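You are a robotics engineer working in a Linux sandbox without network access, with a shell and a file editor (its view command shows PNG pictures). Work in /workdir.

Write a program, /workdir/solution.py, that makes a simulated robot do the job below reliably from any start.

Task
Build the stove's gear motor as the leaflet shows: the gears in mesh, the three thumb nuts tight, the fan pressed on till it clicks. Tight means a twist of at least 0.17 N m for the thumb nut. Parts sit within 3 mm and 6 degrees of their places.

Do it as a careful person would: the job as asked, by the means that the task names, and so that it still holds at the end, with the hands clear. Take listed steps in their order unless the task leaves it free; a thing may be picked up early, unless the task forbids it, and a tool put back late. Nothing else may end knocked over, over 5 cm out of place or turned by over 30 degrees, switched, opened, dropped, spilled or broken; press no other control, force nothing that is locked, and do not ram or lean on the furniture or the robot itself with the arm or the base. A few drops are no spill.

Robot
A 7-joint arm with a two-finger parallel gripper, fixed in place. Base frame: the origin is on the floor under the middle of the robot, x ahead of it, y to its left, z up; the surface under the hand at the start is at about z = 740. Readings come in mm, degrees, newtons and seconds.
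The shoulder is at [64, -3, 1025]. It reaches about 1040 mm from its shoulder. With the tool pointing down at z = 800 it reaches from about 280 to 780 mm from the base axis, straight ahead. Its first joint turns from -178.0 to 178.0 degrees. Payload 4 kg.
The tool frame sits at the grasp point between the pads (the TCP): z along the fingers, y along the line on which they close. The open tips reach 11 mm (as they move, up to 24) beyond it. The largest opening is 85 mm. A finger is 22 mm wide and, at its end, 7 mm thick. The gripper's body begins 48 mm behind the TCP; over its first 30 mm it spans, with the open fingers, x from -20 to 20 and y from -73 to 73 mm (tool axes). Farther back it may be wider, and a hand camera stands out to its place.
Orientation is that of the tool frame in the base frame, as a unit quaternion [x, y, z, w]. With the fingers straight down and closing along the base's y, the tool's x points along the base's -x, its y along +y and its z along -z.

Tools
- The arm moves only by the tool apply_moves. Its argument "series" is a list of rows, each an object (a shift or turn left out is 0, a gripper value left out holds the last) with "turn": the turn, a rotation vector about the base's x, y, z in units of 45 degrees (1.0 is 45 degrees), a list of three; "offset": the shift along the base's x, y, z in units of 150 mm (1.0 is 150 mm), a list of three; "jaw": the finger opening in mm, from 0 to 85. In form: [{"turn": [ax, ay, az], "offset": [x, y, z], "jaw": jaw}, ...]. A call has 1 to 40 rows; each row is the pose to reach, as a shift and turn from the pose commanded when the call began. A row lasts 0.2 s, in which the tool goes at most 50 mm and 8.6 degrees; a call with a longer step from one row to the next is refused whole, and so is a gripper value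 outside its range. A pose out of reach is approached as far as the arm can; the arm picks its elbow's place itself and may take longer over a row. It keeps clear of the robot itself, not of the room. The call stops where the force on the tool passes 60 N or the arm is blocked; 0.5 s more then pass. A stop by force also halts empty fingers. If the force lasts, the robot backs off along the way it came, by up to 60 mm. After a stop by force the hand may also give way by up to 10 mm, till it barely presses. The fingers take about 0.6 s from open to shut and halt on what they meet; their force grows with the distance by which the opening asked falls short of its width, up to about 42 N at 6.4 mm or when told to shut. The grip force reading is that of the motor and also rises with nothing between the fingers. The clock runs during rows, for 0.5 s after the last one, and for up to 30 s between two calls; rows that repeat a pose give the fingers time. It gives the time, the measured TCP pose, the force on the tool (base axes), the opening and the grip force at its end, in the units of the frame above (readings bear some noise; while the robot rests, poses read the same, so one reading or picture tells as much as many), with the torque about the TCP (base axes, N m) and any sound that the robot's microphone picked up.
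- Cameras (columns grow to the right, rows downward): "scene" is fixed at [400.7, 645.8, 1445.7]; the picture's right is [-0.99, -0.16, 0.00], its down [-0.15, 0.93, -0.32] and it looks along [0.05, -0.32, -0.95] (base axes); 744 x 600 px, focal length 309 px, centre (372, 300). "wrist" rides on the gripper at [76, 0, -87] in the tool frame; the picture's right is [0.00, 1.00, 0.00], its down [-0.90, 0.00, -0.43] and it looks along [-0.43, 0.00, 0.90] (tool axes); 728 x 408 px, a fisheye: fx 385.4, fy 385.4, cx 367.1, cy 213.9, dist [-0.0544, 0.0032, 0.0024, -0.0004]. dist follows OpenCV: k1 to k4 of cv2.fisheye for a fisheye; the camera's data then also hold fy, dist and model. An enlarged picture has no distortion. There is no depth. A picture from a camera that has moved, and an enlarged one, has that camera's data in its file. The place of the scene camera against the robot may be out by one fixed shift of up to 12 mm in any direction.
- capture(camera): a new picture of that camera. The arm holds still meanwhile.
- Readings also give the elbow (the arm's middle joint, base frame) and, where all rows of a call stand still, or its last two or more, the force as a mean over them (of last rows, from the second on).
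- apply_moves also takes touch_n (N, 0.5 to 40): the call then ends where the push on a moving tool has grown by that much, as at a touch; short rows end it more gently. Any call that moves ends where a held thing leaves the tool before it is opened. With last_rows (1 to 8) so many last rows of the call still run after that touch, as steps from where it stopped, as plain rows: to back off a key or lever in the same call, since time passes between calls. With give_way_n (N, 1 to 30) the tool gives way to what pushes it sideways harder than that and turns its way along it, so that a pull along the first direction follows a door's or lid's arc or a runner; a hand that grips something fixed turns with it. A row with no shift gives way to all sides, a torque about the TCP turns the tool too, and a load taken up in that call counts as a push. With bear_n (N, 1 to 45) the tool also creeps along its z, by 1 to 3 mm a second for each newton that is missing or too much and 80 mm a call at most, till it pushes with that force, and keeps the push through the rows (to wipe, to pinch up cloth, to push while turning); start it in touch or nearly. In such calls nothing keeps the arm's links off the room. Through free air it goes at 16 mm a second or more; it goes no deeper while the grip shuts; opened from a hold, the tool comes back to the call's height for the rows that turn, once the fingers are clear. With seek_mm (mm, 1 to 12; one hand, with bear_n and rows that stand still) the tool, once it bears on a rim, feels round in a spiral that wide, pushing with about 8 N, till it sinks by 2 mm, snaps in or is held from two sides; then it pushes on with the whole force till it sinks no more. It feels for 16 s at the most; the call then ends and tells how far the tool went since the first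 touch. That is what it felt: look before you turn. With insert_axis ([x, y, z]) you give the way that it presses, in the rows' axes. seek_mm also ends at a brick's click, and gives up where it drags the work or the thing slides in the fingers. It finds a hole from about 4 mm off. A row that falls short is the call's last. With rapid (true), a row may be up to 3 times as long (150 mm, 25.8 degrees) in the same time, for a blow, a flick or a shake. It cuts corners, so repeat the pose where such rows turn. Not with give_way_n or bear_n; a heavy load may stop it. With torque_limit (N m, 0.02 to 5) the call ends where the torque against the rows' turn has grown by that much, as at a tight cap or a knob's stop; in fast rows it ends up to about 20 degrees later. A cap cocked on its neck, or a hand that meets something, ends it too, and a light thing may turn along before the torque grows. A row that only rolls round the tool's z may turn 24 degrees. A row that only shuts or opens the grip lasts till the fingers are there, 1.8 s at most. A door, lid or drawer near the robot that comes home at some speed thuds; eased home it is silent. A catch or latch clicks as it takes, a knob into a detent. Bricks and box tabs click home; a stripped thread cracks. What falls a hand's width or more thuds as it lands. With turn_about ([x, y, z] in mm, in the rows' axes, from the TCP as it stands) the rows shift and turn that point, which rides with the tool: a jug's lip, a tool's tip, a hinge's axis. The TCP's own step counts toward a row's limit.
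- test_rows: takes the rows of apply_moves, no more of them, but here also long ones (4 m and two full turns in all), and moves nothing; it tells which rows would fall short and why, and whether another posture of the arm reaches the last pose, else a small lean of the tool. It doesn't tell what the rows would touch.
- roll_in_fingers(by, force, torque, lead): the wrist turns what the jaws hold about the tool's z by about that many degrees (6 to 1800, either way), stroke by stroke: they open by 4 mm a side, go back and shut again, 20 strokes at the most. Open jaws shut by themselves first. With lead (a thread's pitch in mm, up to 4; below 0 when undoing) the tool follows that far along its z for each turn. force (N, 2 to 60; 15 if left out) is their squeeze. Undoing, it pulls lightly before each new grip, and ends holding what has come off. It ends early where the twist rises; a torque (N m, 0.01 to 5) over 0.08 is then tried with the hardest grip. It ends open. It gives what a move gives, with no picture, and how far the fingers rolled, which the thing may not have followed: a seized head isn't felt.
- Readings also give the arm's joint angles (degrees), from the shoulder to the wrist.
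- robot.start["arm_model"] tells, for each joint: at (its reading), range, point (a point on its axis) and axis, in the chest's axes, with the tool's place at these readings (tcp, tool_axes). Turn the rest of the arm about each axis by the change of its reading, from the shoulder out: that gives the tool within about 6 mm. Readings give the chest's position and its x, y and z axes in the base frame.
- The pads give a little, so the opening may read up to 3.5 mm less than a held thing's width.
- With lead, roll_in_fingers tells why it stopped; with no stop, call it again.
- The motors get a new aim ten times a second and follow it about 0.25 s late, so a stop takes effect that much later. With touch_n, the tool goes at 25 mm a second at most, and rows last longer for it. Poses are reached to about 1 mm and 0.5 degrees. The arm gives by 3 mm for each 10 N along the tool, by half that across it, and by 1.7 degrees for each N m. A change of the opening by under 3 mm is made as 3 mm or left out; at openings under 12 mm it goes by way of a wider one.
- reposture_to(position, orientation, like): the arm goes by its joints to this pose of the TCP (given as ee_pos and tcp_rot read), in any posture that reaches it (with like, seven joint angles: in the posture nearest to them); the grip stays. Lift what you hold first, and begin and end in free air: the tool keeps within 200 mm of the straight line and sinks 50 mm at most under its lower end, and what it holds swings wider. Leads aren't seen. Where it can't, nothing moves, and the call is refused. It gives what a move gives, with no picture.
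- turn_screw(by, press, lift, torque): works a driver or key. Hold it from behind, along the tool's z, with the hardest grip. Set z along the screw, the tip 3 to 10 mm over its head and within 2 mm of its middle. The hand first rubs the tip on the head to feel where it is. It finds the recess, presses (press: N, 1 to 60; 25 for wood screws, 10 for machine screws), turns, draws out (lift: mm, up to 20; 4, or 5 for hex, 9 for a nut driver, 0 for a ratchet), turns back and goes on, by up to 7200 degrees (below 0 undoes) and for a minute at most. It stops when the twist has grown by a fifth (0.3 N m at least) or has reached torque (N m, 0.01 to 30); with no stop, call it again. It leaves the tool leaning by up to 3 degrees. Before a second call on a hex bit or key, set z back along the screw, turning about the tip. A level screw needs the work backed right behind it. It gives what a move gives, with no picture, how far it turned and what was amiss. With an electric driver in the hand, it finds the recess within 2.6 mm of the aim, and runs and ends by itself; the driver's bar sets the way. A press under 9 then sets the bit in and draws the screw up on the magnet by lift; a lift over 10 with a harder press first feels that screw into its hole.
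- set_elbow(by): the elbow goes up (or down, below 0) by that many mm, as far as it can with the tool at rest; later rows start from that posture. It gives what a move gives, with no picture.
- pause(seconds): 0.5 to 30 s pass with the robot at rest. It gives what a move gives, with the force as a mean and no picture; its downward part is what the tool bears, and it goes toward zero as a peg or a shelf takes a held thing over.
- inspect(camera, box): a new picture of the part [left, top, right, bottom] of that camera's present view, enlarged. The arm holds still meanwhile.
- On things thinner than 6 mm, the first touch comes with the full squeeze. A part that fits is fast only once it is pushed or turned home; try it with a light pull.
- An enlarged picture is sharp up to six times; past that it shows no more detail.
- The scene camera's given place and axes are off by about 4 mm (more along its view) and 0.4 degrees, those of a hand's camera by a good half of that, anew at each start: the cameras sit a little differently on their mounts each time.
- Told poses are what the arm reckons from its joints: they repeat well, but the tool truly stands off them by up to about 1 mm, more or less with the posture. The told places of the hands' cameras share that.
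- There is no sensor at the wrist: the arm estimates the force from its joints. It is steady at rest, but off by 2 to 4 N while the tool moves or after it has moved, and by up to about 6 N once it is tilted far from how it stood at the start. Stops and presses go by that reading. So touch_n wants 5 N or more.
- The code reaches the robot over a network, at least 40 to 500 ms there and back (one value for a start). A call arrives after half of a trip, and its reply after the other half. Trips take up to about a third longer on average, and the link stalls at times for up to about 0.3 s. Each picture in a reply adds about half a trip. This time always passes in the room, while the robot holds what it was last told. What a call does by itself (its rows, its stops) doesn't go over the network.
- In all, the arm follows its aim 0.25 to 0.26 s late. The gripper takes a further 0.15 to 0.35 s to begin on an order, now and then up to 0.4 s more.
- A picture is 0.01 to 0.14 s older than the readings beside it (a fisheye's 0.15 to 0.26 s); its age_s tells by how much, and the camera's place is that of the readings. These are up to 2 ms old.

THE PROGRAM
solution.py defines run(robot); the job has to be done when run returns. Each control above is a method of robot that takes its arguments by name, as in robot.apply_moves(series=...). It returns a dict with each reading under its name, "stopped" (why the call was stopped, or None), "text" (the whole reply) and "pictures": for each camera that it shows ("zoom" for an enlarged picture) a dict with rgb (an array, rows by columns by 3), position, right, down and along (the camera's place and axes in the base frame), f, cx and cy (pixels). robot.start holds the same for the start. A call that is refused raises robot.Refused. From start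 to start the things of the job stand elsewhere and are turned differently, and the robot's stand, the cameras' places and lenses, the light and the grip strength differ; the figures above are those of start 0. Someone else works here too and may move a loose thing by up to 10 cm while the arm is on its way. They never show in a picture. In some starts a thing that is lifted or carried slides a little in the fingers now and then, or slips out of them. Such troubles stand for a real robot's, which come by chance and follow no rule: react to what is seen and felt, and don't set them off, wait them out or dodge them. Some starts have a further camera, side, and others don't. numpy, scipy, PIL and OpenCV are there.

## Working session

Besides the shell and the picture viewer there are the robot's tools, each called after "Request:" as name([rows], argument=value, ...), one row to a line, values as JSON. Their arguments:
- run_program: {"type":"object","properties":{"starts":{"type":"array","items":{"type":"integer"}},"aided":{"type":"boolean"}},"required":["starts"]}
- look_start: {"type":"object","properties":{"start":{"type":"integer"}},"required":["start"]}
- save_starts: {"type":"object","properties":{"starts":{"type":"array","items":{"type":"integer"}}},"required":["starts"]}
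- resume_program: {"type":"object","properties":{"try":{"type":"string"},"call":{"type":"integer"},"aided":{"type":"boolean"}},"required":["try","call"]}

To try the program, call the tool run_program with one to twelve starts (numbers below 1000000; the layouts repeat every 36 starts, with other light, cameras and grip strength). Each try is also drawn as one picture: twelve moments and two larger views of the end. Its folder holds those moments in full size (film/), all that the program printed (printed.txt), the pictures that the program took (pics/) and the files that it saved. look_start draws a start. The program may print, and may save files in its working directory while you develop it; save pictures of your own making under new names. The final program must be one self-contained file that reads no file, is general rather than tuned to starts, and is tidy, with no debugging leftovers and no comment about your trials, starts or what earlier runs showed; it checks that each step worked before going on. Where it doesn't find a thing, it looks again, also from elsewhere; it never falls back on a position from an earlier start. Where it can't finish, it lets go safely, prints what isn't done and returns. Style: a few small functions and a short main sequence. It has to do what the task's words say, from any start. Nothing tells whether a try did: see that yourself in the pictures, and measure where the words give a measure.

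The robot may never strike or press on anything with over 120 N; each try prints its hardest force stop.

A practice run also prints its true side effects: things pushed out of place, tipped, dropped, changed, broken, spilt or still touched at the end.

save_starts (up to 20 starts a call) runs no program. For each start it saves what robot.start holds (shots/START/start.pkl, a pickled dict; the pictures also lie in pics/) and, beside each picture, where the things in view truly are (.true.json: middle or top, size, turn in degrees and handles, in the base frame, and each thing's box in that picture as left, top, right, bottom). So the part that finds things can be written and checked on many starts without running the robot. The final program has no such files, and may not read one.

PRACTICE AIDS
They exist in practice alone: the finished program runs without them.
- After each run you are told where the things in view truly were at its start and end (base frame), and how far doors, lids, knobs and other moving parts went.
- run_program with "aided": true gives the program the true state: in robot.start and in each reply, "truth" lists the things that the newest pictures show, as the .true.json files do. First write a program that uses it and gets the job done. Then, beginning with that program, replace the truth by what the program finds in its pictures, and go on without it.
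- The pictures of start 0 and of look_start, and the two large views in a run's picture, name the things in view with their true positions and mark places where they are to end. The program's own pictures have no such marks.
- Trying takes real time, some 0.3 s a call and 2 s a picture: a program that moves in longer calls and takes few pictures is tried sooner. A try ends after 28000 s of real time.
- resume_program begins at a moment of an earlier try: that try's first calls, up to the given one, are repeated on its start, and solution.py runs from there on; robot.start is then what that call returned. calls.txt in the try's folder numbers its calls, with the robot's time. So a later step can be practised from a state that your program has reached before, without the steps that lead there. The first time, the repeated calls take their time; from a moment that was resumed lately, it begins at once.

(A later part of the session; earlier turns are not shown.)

```bash
cd /workdir; ls; ls src dev; wc -l src/*
```

```text
dev
pics
runs
shots
solution.py
src
start0
view
dev:
b1.py
b2.py
build.sh
bundle.py
c1.py
c2.py
c3.py
c4.py
c5.py
cal.py
d1.py
d2.py
ds.py
e1.py
e2.py
e3.py
e4.py
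e5.py
explib.py
kinds0.py
m1.py
mont.py
par.sh
r1.py
r2.py
t1.py
t10.py
t11.py
t12.py
t13.py
t14.py
t2.py
t3.py
t4.py
t5.py
t6.py
t7.py
t8.py
t9.py
tri.py
vw.py

src:
10_math.py
20_shape.py
30_models.py
40_view.py
50_spot.py
60_arm.py
70_plan.py
80_job.py
   80 src/10_math.py
   89 src/20_shape.py
  150 src/30_models.py
  200 src/40_view.py
  136 src/50_spot.py
  163 src/60_arm.py
   96 src/70_plan.py
  392 src/80_job.py
 1306 total
```

```bash
cd /workdir; cat src/10_math.py src/20_shape.py src/30_models.py
```

```text
import copy
import functools
import itertools

import cv2
import numpy as np
from numpy.lib.stride_tricks import sliding_window_view
from scipy import ndimage
from scipy.spatial.transform import Rotation

# ---------------------------------------------------------------- frames (mm, degrees)

X, Y, Z = np.eye(3)
TABLE = 740.0


def unit(v):
    return v / np.maximum(np.linalg.norm(v, axis=-1, keepdims=True), 1e-12)


def frame(rot=np.eye(3), at=(0, 0, 0)):
    pose = np.eye(4)
    pose[:3, :3], pose[:3, 3] = rot, at
    return pose


def shift(x, y, z):
    return frame(at=(x, y, z))


def turn(rotvec):
    return frame(cv2.Rodrigues(np.radians(np.asarray(rotvec, float)))[0])


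def inverse(pose):
    return frame(pose[:3, :3].T, -pose[:3, :3].T @ pose[:3, 3])


def carry(pose, points):
    return np.asarray(points, float) @ pose[:3, :3].T + pose[:3, 3]


def moved(pose, by):
    return shift(*by) @ pose


def nudged(pose, x):
    """The pose shifted by x[:3] and turned by x[3:6] along its own axes."""
    return pose @ frame(turn(x[3:6])[:3, :3], x[:3])


def turn_between(a, b):
    """The rotation vector, in the outer frame, that takes pose a's axes to pose b's."""
    return Rotation.from_matrix(b[:3, :3] @ a[:3, :3].T).as_rotvec(degrees=True)


def angle(a, b):
    return np.degrees(np.arccos(np.clip(unit(a) @ unit(b), -1, 1)))


def angle_about(a, b, axis):
    return np.degrees(np.arctan2(np.cross(a, b) @ axis, a @ b - (a @ axis) * (b @ axis)))


def swing(a, b):
    """The least turn that takes direction a to direction b."""
    axis = np.cross(a, b)
    if np.linalg.norm(axis) < 1e-9:
        axis = np.cross(a, X if abs(a[0]) < 0.9 else Y)
    return turn(unit(axis) * angle(a, b))


def heading(azimuth, elevation=0.0):
    a, e = np.radians([azimuth, elevation])
    return np.array([np.cos(a) * np.cos(e), np.sin(a) * np.cos(e), np.sin(e)])


def bearing(v):
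    return np.degrees(np.arctan2(v[1], v[0]))


# ---------------------------------------------------------------- shapes

class Shape:
    """Upright rods (x, y, radius, foot, top) and blocks (x0, x1, y0, y1, z0, z1) with their edges.

    rings (x, y, radius, z) and paths (lists of corners) are further edges on them;
    cores are rods that hide what is behind them but show no clean edge themselves;
    fringes are rods that neither hide nor show, round teeth and blades.
    """

    def __init__(self, rods=(), blocks=(), rings=(), paths=(), cores=(), fringes=(), pitch=1.5):
        self.pitch = pitch
        self.shafts = np.array(rods, float).reshape(-1, 5)
        self.rods = np.array([*rods, *cores], float).reshape(-1, 5)
        self.bulk = np.array([*rods, *cores, *fringes], float).reshape(-1, 5)
        self.blocks = np.array(blocks, float).reshape(-1, 3, 2)
        rims = [(x, y, r, z) for x, y, r, *ends in rods for z in ends]
        lines = [pair for path in paths for pair in zip(path, path[1:])]
        for block in self.blocks:
            corners = np.array(list(itertools.product(*block)))
            lines += [(a, b) for a, b in itertools.combinations(corners, 2) if (a != b).sum() == 1]
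        pieces = [self.ring(*ring) for ring in [*rims, *rings]] + [self.line(*pair) for pair in lines]
        self.points, self.tangents = map(np.vstack, zip(*pieces))
        self.hull = np.vstack([self.points] + [self.ring(x, y, r, z)[0] for x, y, r, *ends in [*cores, *fringes] for z in ends])
        self.low, self.high = self.hull.min(0), self.hull.max(0)

    def ring(self, x, y, r, z):
        a = np.linspace(0, 2 * np.pi, max(12, int(2 * np.pi * r / self.pitch)), endpoint=False)
        c, s = np.cos(a), np.sin(a)
        return np.c_[x + r * c, y + r * s, z + 0 * a], np.c_[-s, c, 0 * a]

    def line(self, a, b):
        a, b = np.asarray(a, float), np.asarray(b, float)
        n = max(1, int(np.linalg.norm(b - a) / self.pitch))
        return a + np.outer((np.arange(n) + 0.5) / n, b - a), np.tile(unit(b - a), (n, 1))

    def distance(self, points):
        """How far each point is from the nearest solid; below zero inside."""
        p = points[:, None]
        rods = np.stack([np.linalg.norm(p[..., :2] - self.bulk[:, :2], axis=2) - self.bulk[:, 2],
                         np.maximum(self.bulk[:, 3] - p[..., 2], p[..., 2] - self.bulk[:, 4])], 2)
        blocks = np.maximum(self.blocks[..., 0] - p, p - self.blocks[..., 1])
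        return np.hstack([np.linalg.norm(d.clip(0), axis=2) + d.max(2).clip(None, 0) for d in (rods, blocks)]).min(1)

    def nearest(self, points):
        """How near any of the points comes, up to 30 mm."""
        close = points[((points > self.low - 30) & (points < self.high + 30)).all(1)]
        return min(30, self.distance(close).min()) if len(close) else 30

    def hides(self, points, eye, skin=-0.15):
        """Which points have one of the solids, grown by skin, between them and the eye."""
        p, d = points[:, None], (eye - points)[:, None] + 1e-9
        a, b = (self.blocks[..., 0] - skin - p) / d, (self.blocks[..., 1] + skin - p) / d
        by_block = np.minimum(a, b).max(2).clip(0) < np.maximum(a, b).min(2).clip(None, 1)
        q, flat = p[..., :2] - self.rods[:, :2], (d[..., :2] ** 2).sum(2)
        mid = -(q * d[..., :2]).sum(2) / flat
        half = np.sqrt((mid ** 2 - ((q ** 2).sum(2) - (self.rods[:, 2] + skin) ** 2) / flat).clip(0))
        a, b = (self.rods[:, 3] - skin - p[..., 2]) / d[..., 2], (self.rods[:, 4] + skin - p[..., 2]) / d[..., 2]
        enter = np.maximum(mid - half, np.minimum(a, b)).clip(0)
        leave = np.minimum(mid + half, np.maximum(a, b)).clip(None, 1)
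        return by_block.any(1) | (enter < leave).any(1)

    def edges(self, eye, every=1):
        """The edge points that show from the eye, with their tangents."""
        pieces = [(self.points, self.tangents)]
        for x, y, r, foot, top in self.shafts:
            away = np.hypot(eye[0] - x, eye[1] - y)
            if away > 1.5 * r:
                for side in (-1, 1):
                    a = np.arctan2(eye[1] - y, eye[0] - x) + side * np.arccos(r / away)
                    xy = (x + r * np.cos(a), y + r * np.sin(a))
                    pieces.append(self.line((*xy, foot), (*xy, top)))
        points, tangents = (np.vstack(piece)[::every] for piece in zip(*pieces))
        shown = ~self.hides(points, eye)
        return points[shown], tangents[shown]



def clearance(shape, pose, things):
    """How near the shape, at that pose, comes to the table or to one of the things (shape, pose)."""
    points = carry(pose, shape.hull)
    low, high = points.min(0) - 30, points.max(0) + 30
    gaps = [points[:, 2].min() - TABLE]
    for other, place in things:
        theirs = carry(place, other.hull)
        if (theirs.max(0) > low).all() and (theirs.min(0) < high).all():
            gaps += [other.nearest(carry(inverse(place), points)), shape.nearest(carry(inverse(pose), theirs))]
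    return min(gaps)

# ---------------------------------------------------------------- the things

class Kind:
    """A kind of part, in a frame with z along its axis and the origin at its foot.

    period is the turn about z after which it looks the same (0 if round); tint tells which colours it may have.
    """

    def __init__(self, name, spec, tint, flesh, period=0, flips=False):
        self.name, self.tint, self.flesh, self.period, self.flips = name, tint, np.array(flesh, float), period, flips
        self.shape = Shape(**spec)
        self.middle = (self.shape.low + self.shape.high) / 2 * ((1, 1, 1) if period == 360 else Z)
        self.size = 2 * np.linalg.norm(self.shape.hull - self.middle, axis=1).max()
        blurred = dict(paths=(), rings=[*spec["rings"], (0, 0, spec["fringes"][0][2] - 2, spec["fringes"][0][3] + 2)]) if 0 < period < 20 else {}
        self.sketch = Shape(**{**spec, **blurred}, pitch=self.size / 14)

    def attitudes(self, most_tilt, step=15):
        """Turns that cover the ways in which it may lie."""
        return [turn(heading(azimuth) * tilt) @ turn(Z * yaw)
                for tilt in range(0, min(most_tilt, 90 if self.flips else 180) + 1, step)
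                for azimuth in np.linspace(0, 360, max(1, round(360 * np.sin(np.radians(tilt)) / step)), endpoint=False)
                for yaw in range(0, max(int(self.period), 1), 10)]

    def apart(self, a, b):
        """About how far (mm) its surface lies apart in the two poses."""
        lean = angle(a[:3, 2], b[:3, 2])
        spin = self.period and abs((angle_about(a[:3, 0], b[:3, 0], a[:3, 2]) + self.period / 2) % self.period - self.period / 2)
        turned = (min(lean, 180 - lean) if self.flips else lean) + spin
        return np.linalg.norm(carry(a, self.middle) - carry(b, self.middle)) + np.radians(turned) * self.size / 2


def circle(radius, z, n=12):
    return [heading(a) * radius + Z * z for a in np.arange(n) * 360 / n]


def gear(teeth, root, face, hub, top, end, pinion):
    """A toothed wheel with a hub above its face, whose end shows a ring (radius, z), and a pinion or stub below."""
    flanks = [carry(turn(Z * a), [(root + 0.3, 0.8 * side, face - 0.5), (root + 3.3, 0.35 * side, face - 0.7)])
              for a in np.arange(teeth) * 360 / teeth for side in (-1, 1)]
    under = face - 6.5
    return dict(rods=[(0, 0, hub, face, top)], cores=[(0, 0, root - 0.3, under, face - 0.2), (0, 0, 6, 0, under)], paths=flanks,
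                rings=[(0, 0, root, face - 0.5), (0, 0, *end), (0, 0, 6, 0)],
                fringes=[(0, 0, root + 3.5, under, face), (0, 0, pinion, 0, under)])


def black(r, g, b):
    return np.maximum(r, b) < 105


def blue(r, g, b):
    return b > 1.15 * r + 5


def red(r, g, b):
    return (r > 1.5 * g) & (g < 1.35 * b + 15)


def grey(r, g, b):
    return r < 1.15 * b + 5


def green(r, g, b):
    return (g + 6 > 1.08 * (r + 6)) & (g > b)


def wooden(r, g, b):
    return (r > g) & (g + 6 > 1.05 * (b + 6)) | (r > 244)


def golden(r, g, b):
    return (b < 0.45 * r) | (g > 0.94 * r) & (b < 0.75 * r)


POSTS, MOTOR = (36.2, 72.45), 105.7
STUDS = [(-44, 0, 66.7), (MOTOR, 44, 102), (MOTOR, -44, 102)]

BUSH = Kind("bush", dict(rods=[(0, 0, 9, 0, 7.6), (0, 0, 11.9, 7.6, 14)], rings=[(0, 0, 7.05, 14.45), (0, 0, 6.3, 0)]),
            golden, circle(9.5, 14) + circle(7.5, 0))
OUTPUT = Kind("output gear", gear(36, 24.9, 19.6, 6, 78.6, (4.2, 80.4), 6),
              grey, circle(16, 17) + [Z * z for z in range(30, 80, 10)], 10)
BRASS = Kind("brass gear", gear(36, 25, 15.8, 7, 35.3, (3.7, 35.6), 10.4), golden, circle(16, 14), 10)
NYLON = Kind("nylon gear", gear(34, 23.7, 14.6, 6.9, 26, (3.3, 26.3), 10.4), grey, circle(15, 13), 360 / 34)
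SLEEVE = Kind("sleeve", dict(rods=[(0, 0, 7.9, 0.2, 50.3)], rings=[(0, 0, 4.3, 50.6), (0, 0, 4.3, -0.1)]),
              black, [p for z in range(5, 50, 10) for p in circle(4, z, 4)], flips=True)
TOP = Kind("top plate", dict(
    blocks=[(-56, 89.1, -17, 17, 0, 7.4), (89.1, 129.65, -54.8, 54.8, 0, 7.4),
            (89.1, 129.65, 17.45, 25.6, 7.4, 13.75), (89.1, 129.65, -25.6, -17.45, 7.4, 13.75)],
    rods=[(MOTOR, y, 2.25, 13.75, 20) for y in (-21.8, 21.8)],
    rings=[*[(x, y, 3.4, 7.5) for x, y, _ in STUDS], *[(x, 0, 3.4, 7.5) for x in POSTS], (0, 0, 6.4, 7.5), (MOTOR, 0, 11, 7.5)]),
    grey, [(x, y, 8) for x in range(-40, 90, 20) for y in (-10, 10)] + [(x, y, 8) for x in (95, 120) for y in (-40, 40)], 360)
ROTOR = Kind("rotor", dict(
    rods=[(0, 0, 2.96, 70.1, 78.45), (0, 0, 3.96, 52.9, 70.1), (0, 0, 13, 34.6, 51.55), (0, 0, 13, 28.2, 31.7)],
    cores=[(0, 0, 11, 31.7, 34.6), (0, 0, 10.3, 20.8, 28.2), (0, 0, 4.5, 0, 20.8)], fringes=[(0, 0, 9, 0, 9)],
    rings=[(0, 0, 11.8, 52.9), (0, 0, 13, 36.8), (0, 0, 1.95, 79.4), (0, 0, 10.3, 20.8)]),
    grey, circle(8, 50, 6) + circle(8, 38, 6) + circle(8, 26, 6) + [Z * 4, Z * 60])
COIL = Kind("coil", dict(
    blocks=[(-18.95, 19.9, -28.9, 28.9, 0.2, 17.7), (19.9, 40.7, 17.15, 28.9, 0.2, 17.7), (19.9, 40.7, -28.9, -17.15, 0.2, 17.7),
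            (22, 48, 15.35, 17.15, -4.7, 23.3), (22, 48, -17.15, -15.35, -4.7, 23.3)],
    cores=[(35, y, 10, -2, 21) for y in (-6, 6)], rings=[(0, 0, 14, 17.8), (0, 21.6, 3.15, 17.8), (0, -21.6, 3.15, 17.8)]),
    black, [(x, y, z) for x in (-12, 12, 32) for y in (-23, 23) for z in (4, 15)], 360)
BRIDGE = Kind("bridge", dict(blocks=[(-9.9, 9.9, -52.85, 52.85, 26.8, 34.3)],
                             rods=[(0, 44, 8.95, 0, 26.8), (0, -44, 8.95, 0, 26.8), (0, 0, 8.15, 34.3, 38.2)],
                             rings=[(0, 44, 3.6, 34.35), (0, -44, 3.6, 34.35), (0, 0, 4.9, 38.45)]),
              blue, [(x, y, 31) for x in (-6, 6) for y in (-48, -32, -18, 18, 32, 48)] + [(0, 44, 10), (0, -44, 10)], 180)
NUT = Kind("nut", dict(rods=[(0, 0, 8, 0, 5), (0, 0, 12.45, 5, 14.1)], rings=[(0, 0, 3.35, 14.3), (0, 0, 3.5, 0)]),
           golden, circle(9, 14) + circle(9, 7))
FAN = Kind("fan", dict(rods=[(0, 0, 8, 10.5, 18.6)], cores=[(0, 0, 7, 0, 10.5)], fringes=[(0, 0, 23.3, 0.5, 7.3)],
                       paths=[carry(turn(Z * a), [(6.5, -1.85, 2), (22.5, -8.3, 0.8), (22.4, 8.7, 6.9), (6.5, 2.1, 7)])
                              for a in range(0, 360, 60)]), red, circle(17, 4, 6) + circle(4, 18, 4), 60)

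PLATE, BOARD = TABLE + 24, TABLE + 12
BASE = Shape(
    rods=[(0, 0, 12.85, 0, 7.45), (POSTS[0], 0, 5.9, 0, 13.75), (POSTS[1], 0, 5.9, 0, 22.75), (POSTS[0], 0, 2.92, 13.75, 55.5),
          (POSTS[1], 0, 2.92, 22.75, 55.5), *[(x, y, 2.92, 0, top - 1.5) for x, y, top in STUDS]],
    blocks=[(-58, 131.9, -56, 56, -4.5, -1.8)], fringes=[(x, y, 3, 0, top) for x, y, top in STUDS],
    rings=[(0, 0, 9.45, 7.45), *[(x, y, 5.55, 1) for x in (-46, 66) for y in (-46, 46)]], pitch=2)
BASE_MIDDLE = 37.0
PLINTH = Shape(blocks=[(-80, 154, -70, 70, -24, -6), (-57, 131, -55, 55, -6, 0)],
               fringes=[(x, y, 6, 0, 4) for x in (-46, 66) for y in (-46, 46)], pitch=3)
PEG_BOARD = Shape(
    blocks=[(-129.5, 129.5, -104, 104, -12, 0)],
    rods=[(-85, 47.8, 13.9, 0, 14.5), (101.8, -58, 17.9, 0, 29.5), (-99.5, -58, 5, 0, 8), (-0.5, 47.8, 2.2, 0, 12),
          (85, 47.8, 2.2, 0, 12), *[(x, -58, 2.2, 0, 12) for x in (-50, -2, 46)]],
    rings=[(-85, 47.8, 6.5, 14.5), (101.8, -58, 10.9, 29.5)], pitch=2.5)
PARTS_BOARD = Shape(
    blocks=[(-139, 139, -139.5, 139.5, -12, 0), (-121, -76, -44, -36, 0, 8), (-121, -76, -88, -80, 0, 8),
            (-102.5, -93, 48, 100, 0, 12)],
    rods=[(-6.4, y, 2.2, 0, 12) for y in (-18, -106)], pitch=2.5)
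LEAFLET = Shape(blocks=[(-205, 205, 0, 3, 0, 300)], pitch=3)
LEAFLET_LEAN = turn(X * -28)
for k, t in ((BUSH, 180), (OUTPUT, 120), (BRASS, 30), (NYLON, 30), (SLEEVE, 90), (TOP, 0), (ROTOR, 15), (COIL, 30), (BRIDGE, 15), (NUT, 180), (FAN, 30)):
    k.usual_tilt = t
PARTS = [BUSH, OUTPUT, BRASS, NYLON, SLEEVE, SLEEVE, SLEEVE, TOP, ROTOR, COIL, BRIDGE, NUT, NUT, NUT, FAN]
DEBUG = None

# Where the pads may take each kind: the point between them, the azimuths of the hand, the width, how far the tips pass it.
HOLDS = {
    BUSH: [((0, 0, 11), [0], 24, (6, 2.5)), ((0, 0, 3.7), [0], 18, (5, 2.5))],
    OUTPUT: [((0, 0, z), [0], 12, (14, 5)) for z in (45, 60)],
    BRASS: [((0, 0, 27), [0], 14, (8, 4)), ((0, 0, 12.5), [0], 57, (8, 4))],
    NYLON: [((0, 0, 21.5), [0], 14, (4.5, 2.5)), ((0, 0, 11.5), [0], 54.5, (8, 4))],
    SLEEVE: [((0, 0, z), [0], 16, (7, 4)) for z in (42, 30)],
    TOP: [((66, 0, 4), [0, 180], 34, (7, 4)), *[((109.4, y, 4), [90, 270], 40.6, (7, 4)) for y in (-42, 42)]],
    ROTOR: [((0, 0, 43), [0], 26, (8, 4))],
    COIL: [((22, 0, 9), [0, 180], 58, (7, 4)), *[((10.9, y, 9), [90, 270], 59.7, (2.5, -3)) for y in (-26, 26)]],
    BRIDGE: [((0, 0, 30.5), [90, 270], 20, (5, 3)), *[((0, 44, z), [0, 180], 18, (4, 2.5)) for z in (7, 12)]],
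    NUT: [((0, 0, 9.7), [0], 25, (6, 3))],
    FAN: [((0, 0, 15), [0], 16, (5, 2.5)), ((0, 0, 4), [0], 46.6, (6, 2.5))],
}
```

```bash
cd /workdir; cat src/40_view.py src/50_spot.py
```

```text
# ---------------------------------------------------------------- pictures and edge fitting

class View:
    """An undistorted picture, the place of its camera and the things (shape, pose) known to be in the way."""

    def __init__(self, picture, mount=np.eye(4), screens=()):
        axes = np.column_stack([picture[name] for name in ("right", "down", "along")])
        self.told = frame(Rotation.from_matrix(axes).as_matrix(), picture["position"])
        self.pose = self.told @ mount
        self.f, self.centre = picture["f"], np.array([picture["cx"], picture["cy"]]) - 0.5
        self.rgb, self.screens, self.blurs = np.ascontiguousarray(picture["rgb"]), list(screens), {}

    @property
    def eye(self):
        return self.pose[:3, 3]

    @property
    def middle(self):
        """The direction in which the picture's middle lies."""
        return unit(self.pose[:3, :3] @ [*(np.array(self.rgb.shape[1::-1]) / 2 - self.centre), self.f])

    def behind(self, things):
        """The same view with further things in the way."""
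        view = copy.copy(self)
        view.screens = self.screens + list(things)
        return view

    def project(self, points):
        local = (points - self.eye) @ self.pose[:3, :3]
        return self.centre + self.f * local[..., :2] / np.maximum(local[..., 2:], 1)

    def scale(self, point):
        """Pixels to the millimetre at that point."""
        return self.f / max((point - self.eye) @ self.pose[:3, 2], 1)

    def shows(self, points, margin=3):
        uv = self.project(points)
        seen = ((uv > margin) & (uv < np.array(self.rgb.shape[1::-1]) - margin)).all(-1)
        for shape, pose in self.screens:
            back = inverse(pose)
            seen &= ~shape.hides(carry(back, points), carry(back, self.eye), 0.3)
        return seen

    def tones(self, blur):
        level = max(0, round(2 * np.log2(blur / 0.8)))
        if level not in self.blurs:
            self.blurs[level] = cv2.GaussianBlur(np.sqrt((self.rgb + np.float32(8)) / 263), (0, 0), 0.8 * 2 ** (level / 2))
        return self.blurs[level]

    def outline(self, shape, pose, every=1):
        """The shape's edge points that show (in its own frame), their pixels and their normals."""
        points, tangents = shape.edges(carry(inverse(pose), self.eye), every)
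        seen = self.shows(carry(pose, points))
        points, tangents = points[seen], tangents[seen]
        uv = self.project(carry(pose, points))
        along = unit(self.project(carry(pose, points + 0.1 * tangents)) - uv)
        return points, uv, along[:, ::-1] * (1, -1)

    def snap(self, uv, normals, reach):
        """How far along each normal (pixels, within reach) the picture's edge lies, and how clear it is (0 to 1)."""
        if not len(uv):
            return np.zeros(0), np.zeros(0)
        step, ticks = max(0.5, reach / 8), np.arange(-10, 11)
        span = max(step, 1.0)
        grid = (uv[:, None, None] + normals[:, None, None] * (ticks * step)[:, None, None]
                + (normals[:, ::-1] * (1, -1))[:, None, None] * np.array([-1.5, 0, 1.5])[:, None] * span)
        taps = cv2.remap(self.tones(0.8 * span), grid.reshape(len(uv), -1, 2).astype(np.float32), None,
                         cv2.INTER_LINEAR, borderMode=cv2.BORDER_REPLICATE)
        profile = taps.reshape(len(uv), len(ticks), 3, 3).mean(2)
        slope = np.linalg.norm(profile[:, 2:] - profile[:, :-2], axis=2) * span / step
        before, peak, after = slope[:, :-2], slope[:, 1:-1], slope[:, 2:]
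        clear = peak ** 2 / (peak ** 2 + 0.05 ** 2) * ((peak >= before) & (peak > after))
        best = (clear * peak ** 0.25 * np.exp(-0.5 * (ticks[2:-2] * step / (0.7 * reach)) ** 2)).argmax(1)
        before, peak, after, clear = (a[np.arange(len(uv)), best] for a in (before, peak, after, clear))
        between = 0.5 * (after - before) / np.maximum(2 * peak - before - after, 1e-6)
        return (ticks[2:-2][best] + between.clip(-0.5, 0.5)) * step, clear


def adjust(pairs, place, spread, reaches, x=None):
    """The parameters x that lay each (view, shape) of pairs, at the poses place(x), on its picture's edges.

    spread tells how far each parameter may be from zero; reaches, how far (mm) to look for edges in each round.
    """
    spread = np.asarray(spread, float)
    x = np.zeros(len(spread)) if x is None else x
    for reach in reaches:
        found = []
        for (view, shape), pose in zip(pairs, place(x)):
            points, uv, normals = view.outline(shape, pose, 1 if reach < 1.5 else 2)
            scale = view.scale(pose[:3, 3])
            off, clear = view.snap(uv, normals, max(reach * scale, 1.5))
            found.append((view, points, normals / scale, ((uv * normals).sum(1) + off) / scale, clear))

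        def misses(x):
            return np.concatenate([(view.project(carry(pose, points)) * normals).sum(1) - aim
                                   for (view, points, normals, aim, _), pose in zip(found, place(x))])

        miss, clear = misses(x), np.concatenate([f[4] for f in found])
        slopes = np.column_stack([(misses(x + d) - miss) / 0.01 for d in 0.01 * np.eye(len(x))])
        change = np.zeros(len(x))
        for width in (0.6 * reach, 0.35 * reach, 0.25 * reach):
            weight = clear / (1 + ((miss + slopes @ change) / width) ** 2) ** 2 / (0.4 + 0.5 * reach) ** 2
            change = -np.linalg.solve(slopes.T * weight @ slopes + np.diag(spread ** -2.0),
                                      slopes.T * weight @ miss + x / spread ** 2)
        x = x + change
    return x


def borne_out(view, shape, pose, within=0.45):
    """For each of the shape's edge points that should show, how surely (0 to 1) the picture has an edge there."""
    _, uv, normals = view.outline(shape, pose)
    slack = max(within * view.scale(pose[:3, 3]), 1.0)
    off, clear = view.snap(uv, normals, 2.5 * slack)
    return clear * np.exp(-0.5 * (off / slack) ** 4)


class Fit:
    """The pose, shifted and turned along the axes of the frame about, at which the shape fits the pictures best.

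    share is the part of its edges that they bear out; weight also grows with the number of these.
    """

    def __init__(self, views, shape, pose, about, spread, reaches=(3, 2, 1.5, 1, 0.7, 0.5)):
        play = 0.15 if len(views) > 1 else 1e-3

        def place(x):
            self.pose = nudged(about, x) @ inverse(about) @ pose
            return [moved(self.pose, view.pose[:3, :2] @ off) for view, off in zip(views, x[6:].reshape(-1, 2))]

        x = adjust([(view, shape) for view in views], place, [*spread] + [play] * (2 * len(views)), reaches)
        marks = [borne_out(view, shape, seen) for view, seen in zip(views, place(x))]
        self.views, self.shares, marks = views, [m.sum() / (len(m) + 5) for m in marks], np.concatenate(marks)
        self.share = marks.sum() / (len(marks) + 10)
        self.weight = (self.share - 0.25) * np.sqrt(len(marks) / len(views))


def tinted(rgb, tint):
    return tint(*np.moveaxis(rgb.astype(np.float32), -1, 0)).astype(np.float32)


def facing(view, point, mm, half):
    """The view as a camera would have it that looks straight at the point, with mm to the pixel, 2 * half across."""
    rot = (swing(view.pose[:3, 2], point - view.eye) @ view.pose)[:3, :3]
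    f = np.linalg.norm(point - view.eye) / mm
    source = np.array([[view.f, 0, view.centre[0]], [0, view.f, view.centre[1]], [0, 0, 1]])
    warp = source @ view.pose[:3, :3].T @ rot @ np.linalg.inv([[f, 0, half], [0, f, half], [0, 0, 1]])
    smooth = cv2.GaussianBlur(view.rgb, (0, 0), max(0.3, 0.4 * mm * view.scale(point)))
    rgb = cv2.warpPerspective(smooth, warp, (2 * half, 2 * half), flags=cv2.INTER_LINEAR | cv2.WARP_INVERSE_MAP,
                              borderMode=cv2.BORDER_REPLICATE)
    return View(dict(right=rot[:, 0], down=rot[:, 1], along=rot[:, 2], position=view.eye, f=f,
                     cx=half + 0.5, cy=half + 0.5, rgb=rgb))


def edge_layers(view):
    """How clear an edge there is in each of eight directions, at half the picture's size."""
    dx, dy = (cv2.Sobel(view.tones(0.8), -1, *order) / 4 for order in ((1, 0), (0, 1)))
    cross, odd = 2 * (dx * dy).sum(2), (dx * dx - dy * dy).sum(2)
    power, direction = np.hypot(cross, odd), np.arctan2(cross, odd)
    clear = power / (power + 0.06 ** 2)
    layers = np.array([cv2.GaussianBlur(cv2.dilate(clear * np.cos(direction - k * np.pi / 4).clip(0) ** 2, np.ones((3, 3))),
                                        (0, 0), 1.3)[::2, ::2] for k in range(8)], np.float32)
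    return layers - 0.6 * layers.mean(0)


def search(views, kind, around, radius, attitudes, keep=6):
    """The likeliest rough poses of a thing of that kind, in one of the attitudes, at rest within radius of the point."""
    cell = kind.size / 36
    slide, margin = int((radius + 25) / cell), int(0.62 * kind.size / cell) + 2
    across = np.arange(-radius, radius + 0.1, cell)
    heights = np.arange(TABLE, TABLE + 30 + kind.size / 2, 1.5 * cell)
    spots = np.stack(np.meshgrid(heights, around[0] + across, around[1] + across, indexing="ij")[::-1], -1)[..., [1, 0, 2]]
    patches = []
    for view in views:
        patch = facing(view, around, cell / 2, 2 * (slide + margin))
        layers = np.concatenate([edge_layers(patch), tinted(patch.rgb, kind.tint)[None, ::2, ::2]])
        cells = np.rint((patch.project(spots) - patch.centre) / 2 + slide).astype(int).clip(0, 2 * slide - 1)
        patches.append((patch, sliding_window_view(layers, (2 * slide, 2 * slide), (1, 2)), cells[..., 1] * 2 * slide + cells[..., 0]))
    found = []
    for attitude in attitudes:
        pose = shift(*around) @ attitude @ shift(*-kind.middle)
        feet = heights - around[2] + carry(pose, kind.shape.hull)[:, 2].min() - TABLE
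        levels = np.flatnonzero((feet > -cell) & (feet < 26 + cell))
        total = np.zeros((len(levels), len(across), len(across)), np.float32)
        for patch, windows, cells in patches:
            _, uv, normals = patch.outline(kind.sketch, pose)
            bins = np.rint(np.arctan2(normals[:, 1], normals[:, 0]) * 8 / np.pi).astype(int) % 8
            u, v = (np.rint(uv / 2).astype(int) - slide).clip(0, 2 * margin).T
            score = windows[bins, v, u].sum(0) / (len(uv) + 5)
            u, v = (np.rint(patch.project(carry(pose, kind.flesh)) / 2).astype(int) - slide).clip(0, 2 * margin).T
            total += (score + 0.4 * windows[8, v, u].mean(0)).ravel()[cells[levels]]
        if total.size:
            level, i, j = np.unravel_index(total.argmax(), total.shape)
            found.append((total.max(), moved(pose, spots[levels[level], i, j] - around)))
    best = []
    for _, pose in sorted(found, key=lambda f: -f[0]):
        if len(best) < keep and all(kind.apart(pose, other) > 3.5 * cell for other in best):
            best.append(pose)
    return best


# ---------------------------------------------------------------- finding things

def lattice(xs, ys, step):
    return np.stack(np.meshgrid(np.arange(*xs, step), np.arange(*ys, step), [0.0], indexing="ij"), -1)[:, :, 0]


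def laid_flat(view, image, grid):
    """The image's values at the grid's points; NaN where they don't show."""
    values = cv2.remap(image, view.project(grid).astype(np.float32), None, cv2.INTER_LINEAR)
    return np.where(view.shows(grid.reshape(-1, 3)).reshape(values.shape), values, np.nan)


def best_match(grid, plans, stamps, yaws):
    """The pose at which each stamp's points cover most of its plan, and the product of the shares."""
    axes = np.array([grid[1, 0] - grid[0, 0], grid[0, 1] - grid[0, 0]])
    best = 0, None
    for yaw in yaws:
        score = 1
        for plan, stamp in zip(plans, stamps):
            cells = np.rint(carry(turn(Z * yaw), stamp.reshape(-1, 3)) @ axes.T / (axes[0] @ axes[0])).astype(int)
            kernel = np.zeros([2 * abs(cells).max() + 1] * 2, np.float32)
            np.add.at(kernel, tuple(cells.T + len(kernel) // 2), 1 / len(cells))
            score = score * cv2.filter2D(np.nan_to_num(plan), -1, kernel, borderType=cv2.BORDER_CONSTANT)
        if score.max() > best[0]:
            best = score.max(), shift(*grid.reshape(-1, 3)[score.argmax()]) @ turn(Z * yaw)
    return best


def spot_base(view):
    """How well the picture shows a green plate in a wooden frame, and roughly where, with the robot at its -y."""
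    grid, block = lattice((-400, 1000), (-1000, 1000), 4) + Z * PLATE, lattice((-114, 115), (-70, 71), 4)
    inner = (abs(block) < (92, 54, 1)).all(2)
    smooth = cv2.GaussianBlur(view.rgb, (0, 0), 0.8)
    plans = [laid_flat(view, tinted(smooth, tint), grid) for tint in (green, wooden)]
    score, middle = best_match(grid, plans, [block[inner], block[~inner]], range(0, 180, 4))
    if middle is None:
        return 0, None
    return score, middle @ turn(Z * 180 * (carry(inverse(middle), SHOULDER)[1] > 0)) @ shift(-BASE_MIDDLE, 0, 0)


def calibrate(views, base):
    """The base's pose and the hand camera's true seat on its mount, from pictures taken all round the base."""
    def place(x):
        return [view.pose @ inverse(moved(nudged(view.told, x[6:12]), play)) @ nudged(base, x[:6])
                for view, play in zip(views, x[12:].reshape(-1, 3))]

    spread = [8, 8, 0.1, 0.02, 0.02, 4, 2.5, 2.5, 2.5, 0.2, 0.2, 0.2] + [0.25] * (3 * len(views))
    x = adjust([(view, BASE) for view in views], place, spread, (7, 6, 5, 4, 3, 2.5, 2, 1.5, 1, 1, 0.7, 0.5, 0.5))
    mount = nudged(np.eye(4), x[6:12])
    for view in views:
        view.pose = view.told @ mount
    return nudged(base, x[:6]), mount


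def clutter(views, grid, known=()):
    """How thick the edges lie at the grid's points in every picture, leaving out those of the known (shape, pose)."""
    plans = []
    for view in views:
        scale = view.scale(view.eye + view.middle * (view.eye[2] - TABLE) / -view.middle[2])
        power = sum((cv2.Sobel(view.tones(0.35 * scale), -1, *order) * 0.11 * max(scale, 2.3)) ** 2 for order in ((1, 0), (0, 1))).sum(2)
        told = np.zeros(power.shape, np.uint8)
        for shape, pose in known:
            rims = carry(pose, shape.hull)
            for u, v in view.project(rims[view.shows(rims)]).astype(int):
                cv2.circle(told, (u, v), int(3.5 * scale), 1, -1)
        plans.append(laid_flat(view, cv2.GaussianBlur(power / (power + 0.16 ** 2) * (1 - told), (0, 0), 4 * scale), grid))
    return np.where(np.isfinite(plans).sum(0) > 1, np.fmin.reduce(plans), 0).astype(np.float32)


def find_fixtures(views, base):
    """The two boards and the leaflet as (shape, pose), and how far the table's edge is in front of the base."""
    grid = carry(base, lattice((-560, 640), (-330, 330), 2))
    grid[..., 2] = BOARD
    busy = clutter(views, grid, [(BASE, base), (PLINTH, base)]).clip(0, 0.15) / 0.15
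    yaws, found = bearing(base[:3, 0]) + np.arange(-30, 31, 2), []
    for board in (PEG_BOARD, PARTS_BOARD):
        _, pose = best_match(grid, [busy], [board.points[board.points[:, 2] == 0]], yaws)
        showing = [view for view in views if view.shows(carry(pose, board.points)).mean() > 0.2]
        found.append((board, Fit(showing, board, pose, pose, (5, 5, 0.01, 0.01, 0.01, 3), (5, 4, 3, 2, 1.5, 1)).pose))
    print_area, before = lattice((-200, 201), (0, 25), 4), lattice((-230, 231), (-24, -7), 4)
    beside = lattice((-250, 251), (0, 25), 4)
    _, foot = best_match(grid, [busy, 1 - busy], [print_area, np.vstack([before.reshape(-1, 3), *[beside[abs(beside[..., 0]) > 222]] * 5])], yaws)
    found.append((LEAFLET, foot @ shift(0, 0, TABLE - BOARD) @ LEAFLET_LEAN))
    return found, 330 - 2 * np.median(busy[:, :80], 0).argmax()


def tint_share(views, kind, pose):
    shares = []
    for view in views:
        points = carry(pose, kind.flesh)
        u, v = view.project(points[view.shows(points)]).astype(int).T
        shares.extend(tinted(view.rgb[v, u], kind.tint))
    return sum(shares) / (len(shares) + 1)


def best_views(views, spot):
    showing = (view for view in views if view.shows(spot[None], 25)[0])
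    return sorted(showing, key=lambda view: angle(spot - view.eye, view.middle))[:3]


def fits_at(views, kind, spot, most_tilt, things):
    """The ways in which a part of that kind, at rest over the spot, could account for the pictures."""
    rough = search(views, kind, spot, kind.size / 2 + 8, kind.attitudes(most_tilt), 3)
    for pose in rough + [pose @ turn(Z * kind.period / 2) for pose in rough if 0 < kind.period < 20]:
        fit = Fit(views, kind.shape, pose, shift(*carry(pose, kind.middle)), (10, 10, 10, 15, 15, 15),
                  (kind.size / 25 + 1, 2, 1.5, 1, 0.7, 0.5))
        fit.kind = kind
        fit.tint = tint_share(views, kind, fit.pose)
        fit.gap = clearance(kind.shape, fit.pose, things)
        if fit.tint > 0.2 and abs(fit.gap) < 5:
            yield fit


def find_parts(views, grid, wanted, things, least_share=0.5):
    """Fits of as many of the wanted kinds as the pictures show on the grid, apart from the known things."""
    found, wanted = [], list(wanted)
    for thorough in (False, True):
        if not wanted:
            break
        busy = cv2.GaussianBlur(clutter(views, grid, things + [(fit.kind.shape, fit.pose) for fit in found]), (0, 0), 3)
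        while wanted and busy.max() > 0.02:
            spot = grid.reshape(-1, 3)[busy.argmax()]
            near = best_views(views, spot)
            others = things + [(fit.kind.shape, fit.pose) for fit in found]
            fits = [fit for kind in dict.fromkeys(wanted) if len(near) > 1
                    for fit in fits_at(near, kind, spot, 180 if thorough else kind.usual_tilt, others)]
            busy[np.linalg.norm(grid - spot, axis=2) < 20] = 0
            best = max((fit for fit in fits if fit.share > least_share), key=lambda fit: fit.weight, default=None)
            if DEBUG: DEBUG(spot, best, fits, thorough)
            if best:
                found.append(best)
                wanted.remove(best.kind)
                close = np.linalg.norm(grid - carry(best.pose, best.kind.middle), axis=2) < best.kind.size / 2 + 30
                busy[close] *= best.kind.shape.distance(carry(inverse(best.pose), grid[close])) > 16
    return found
```

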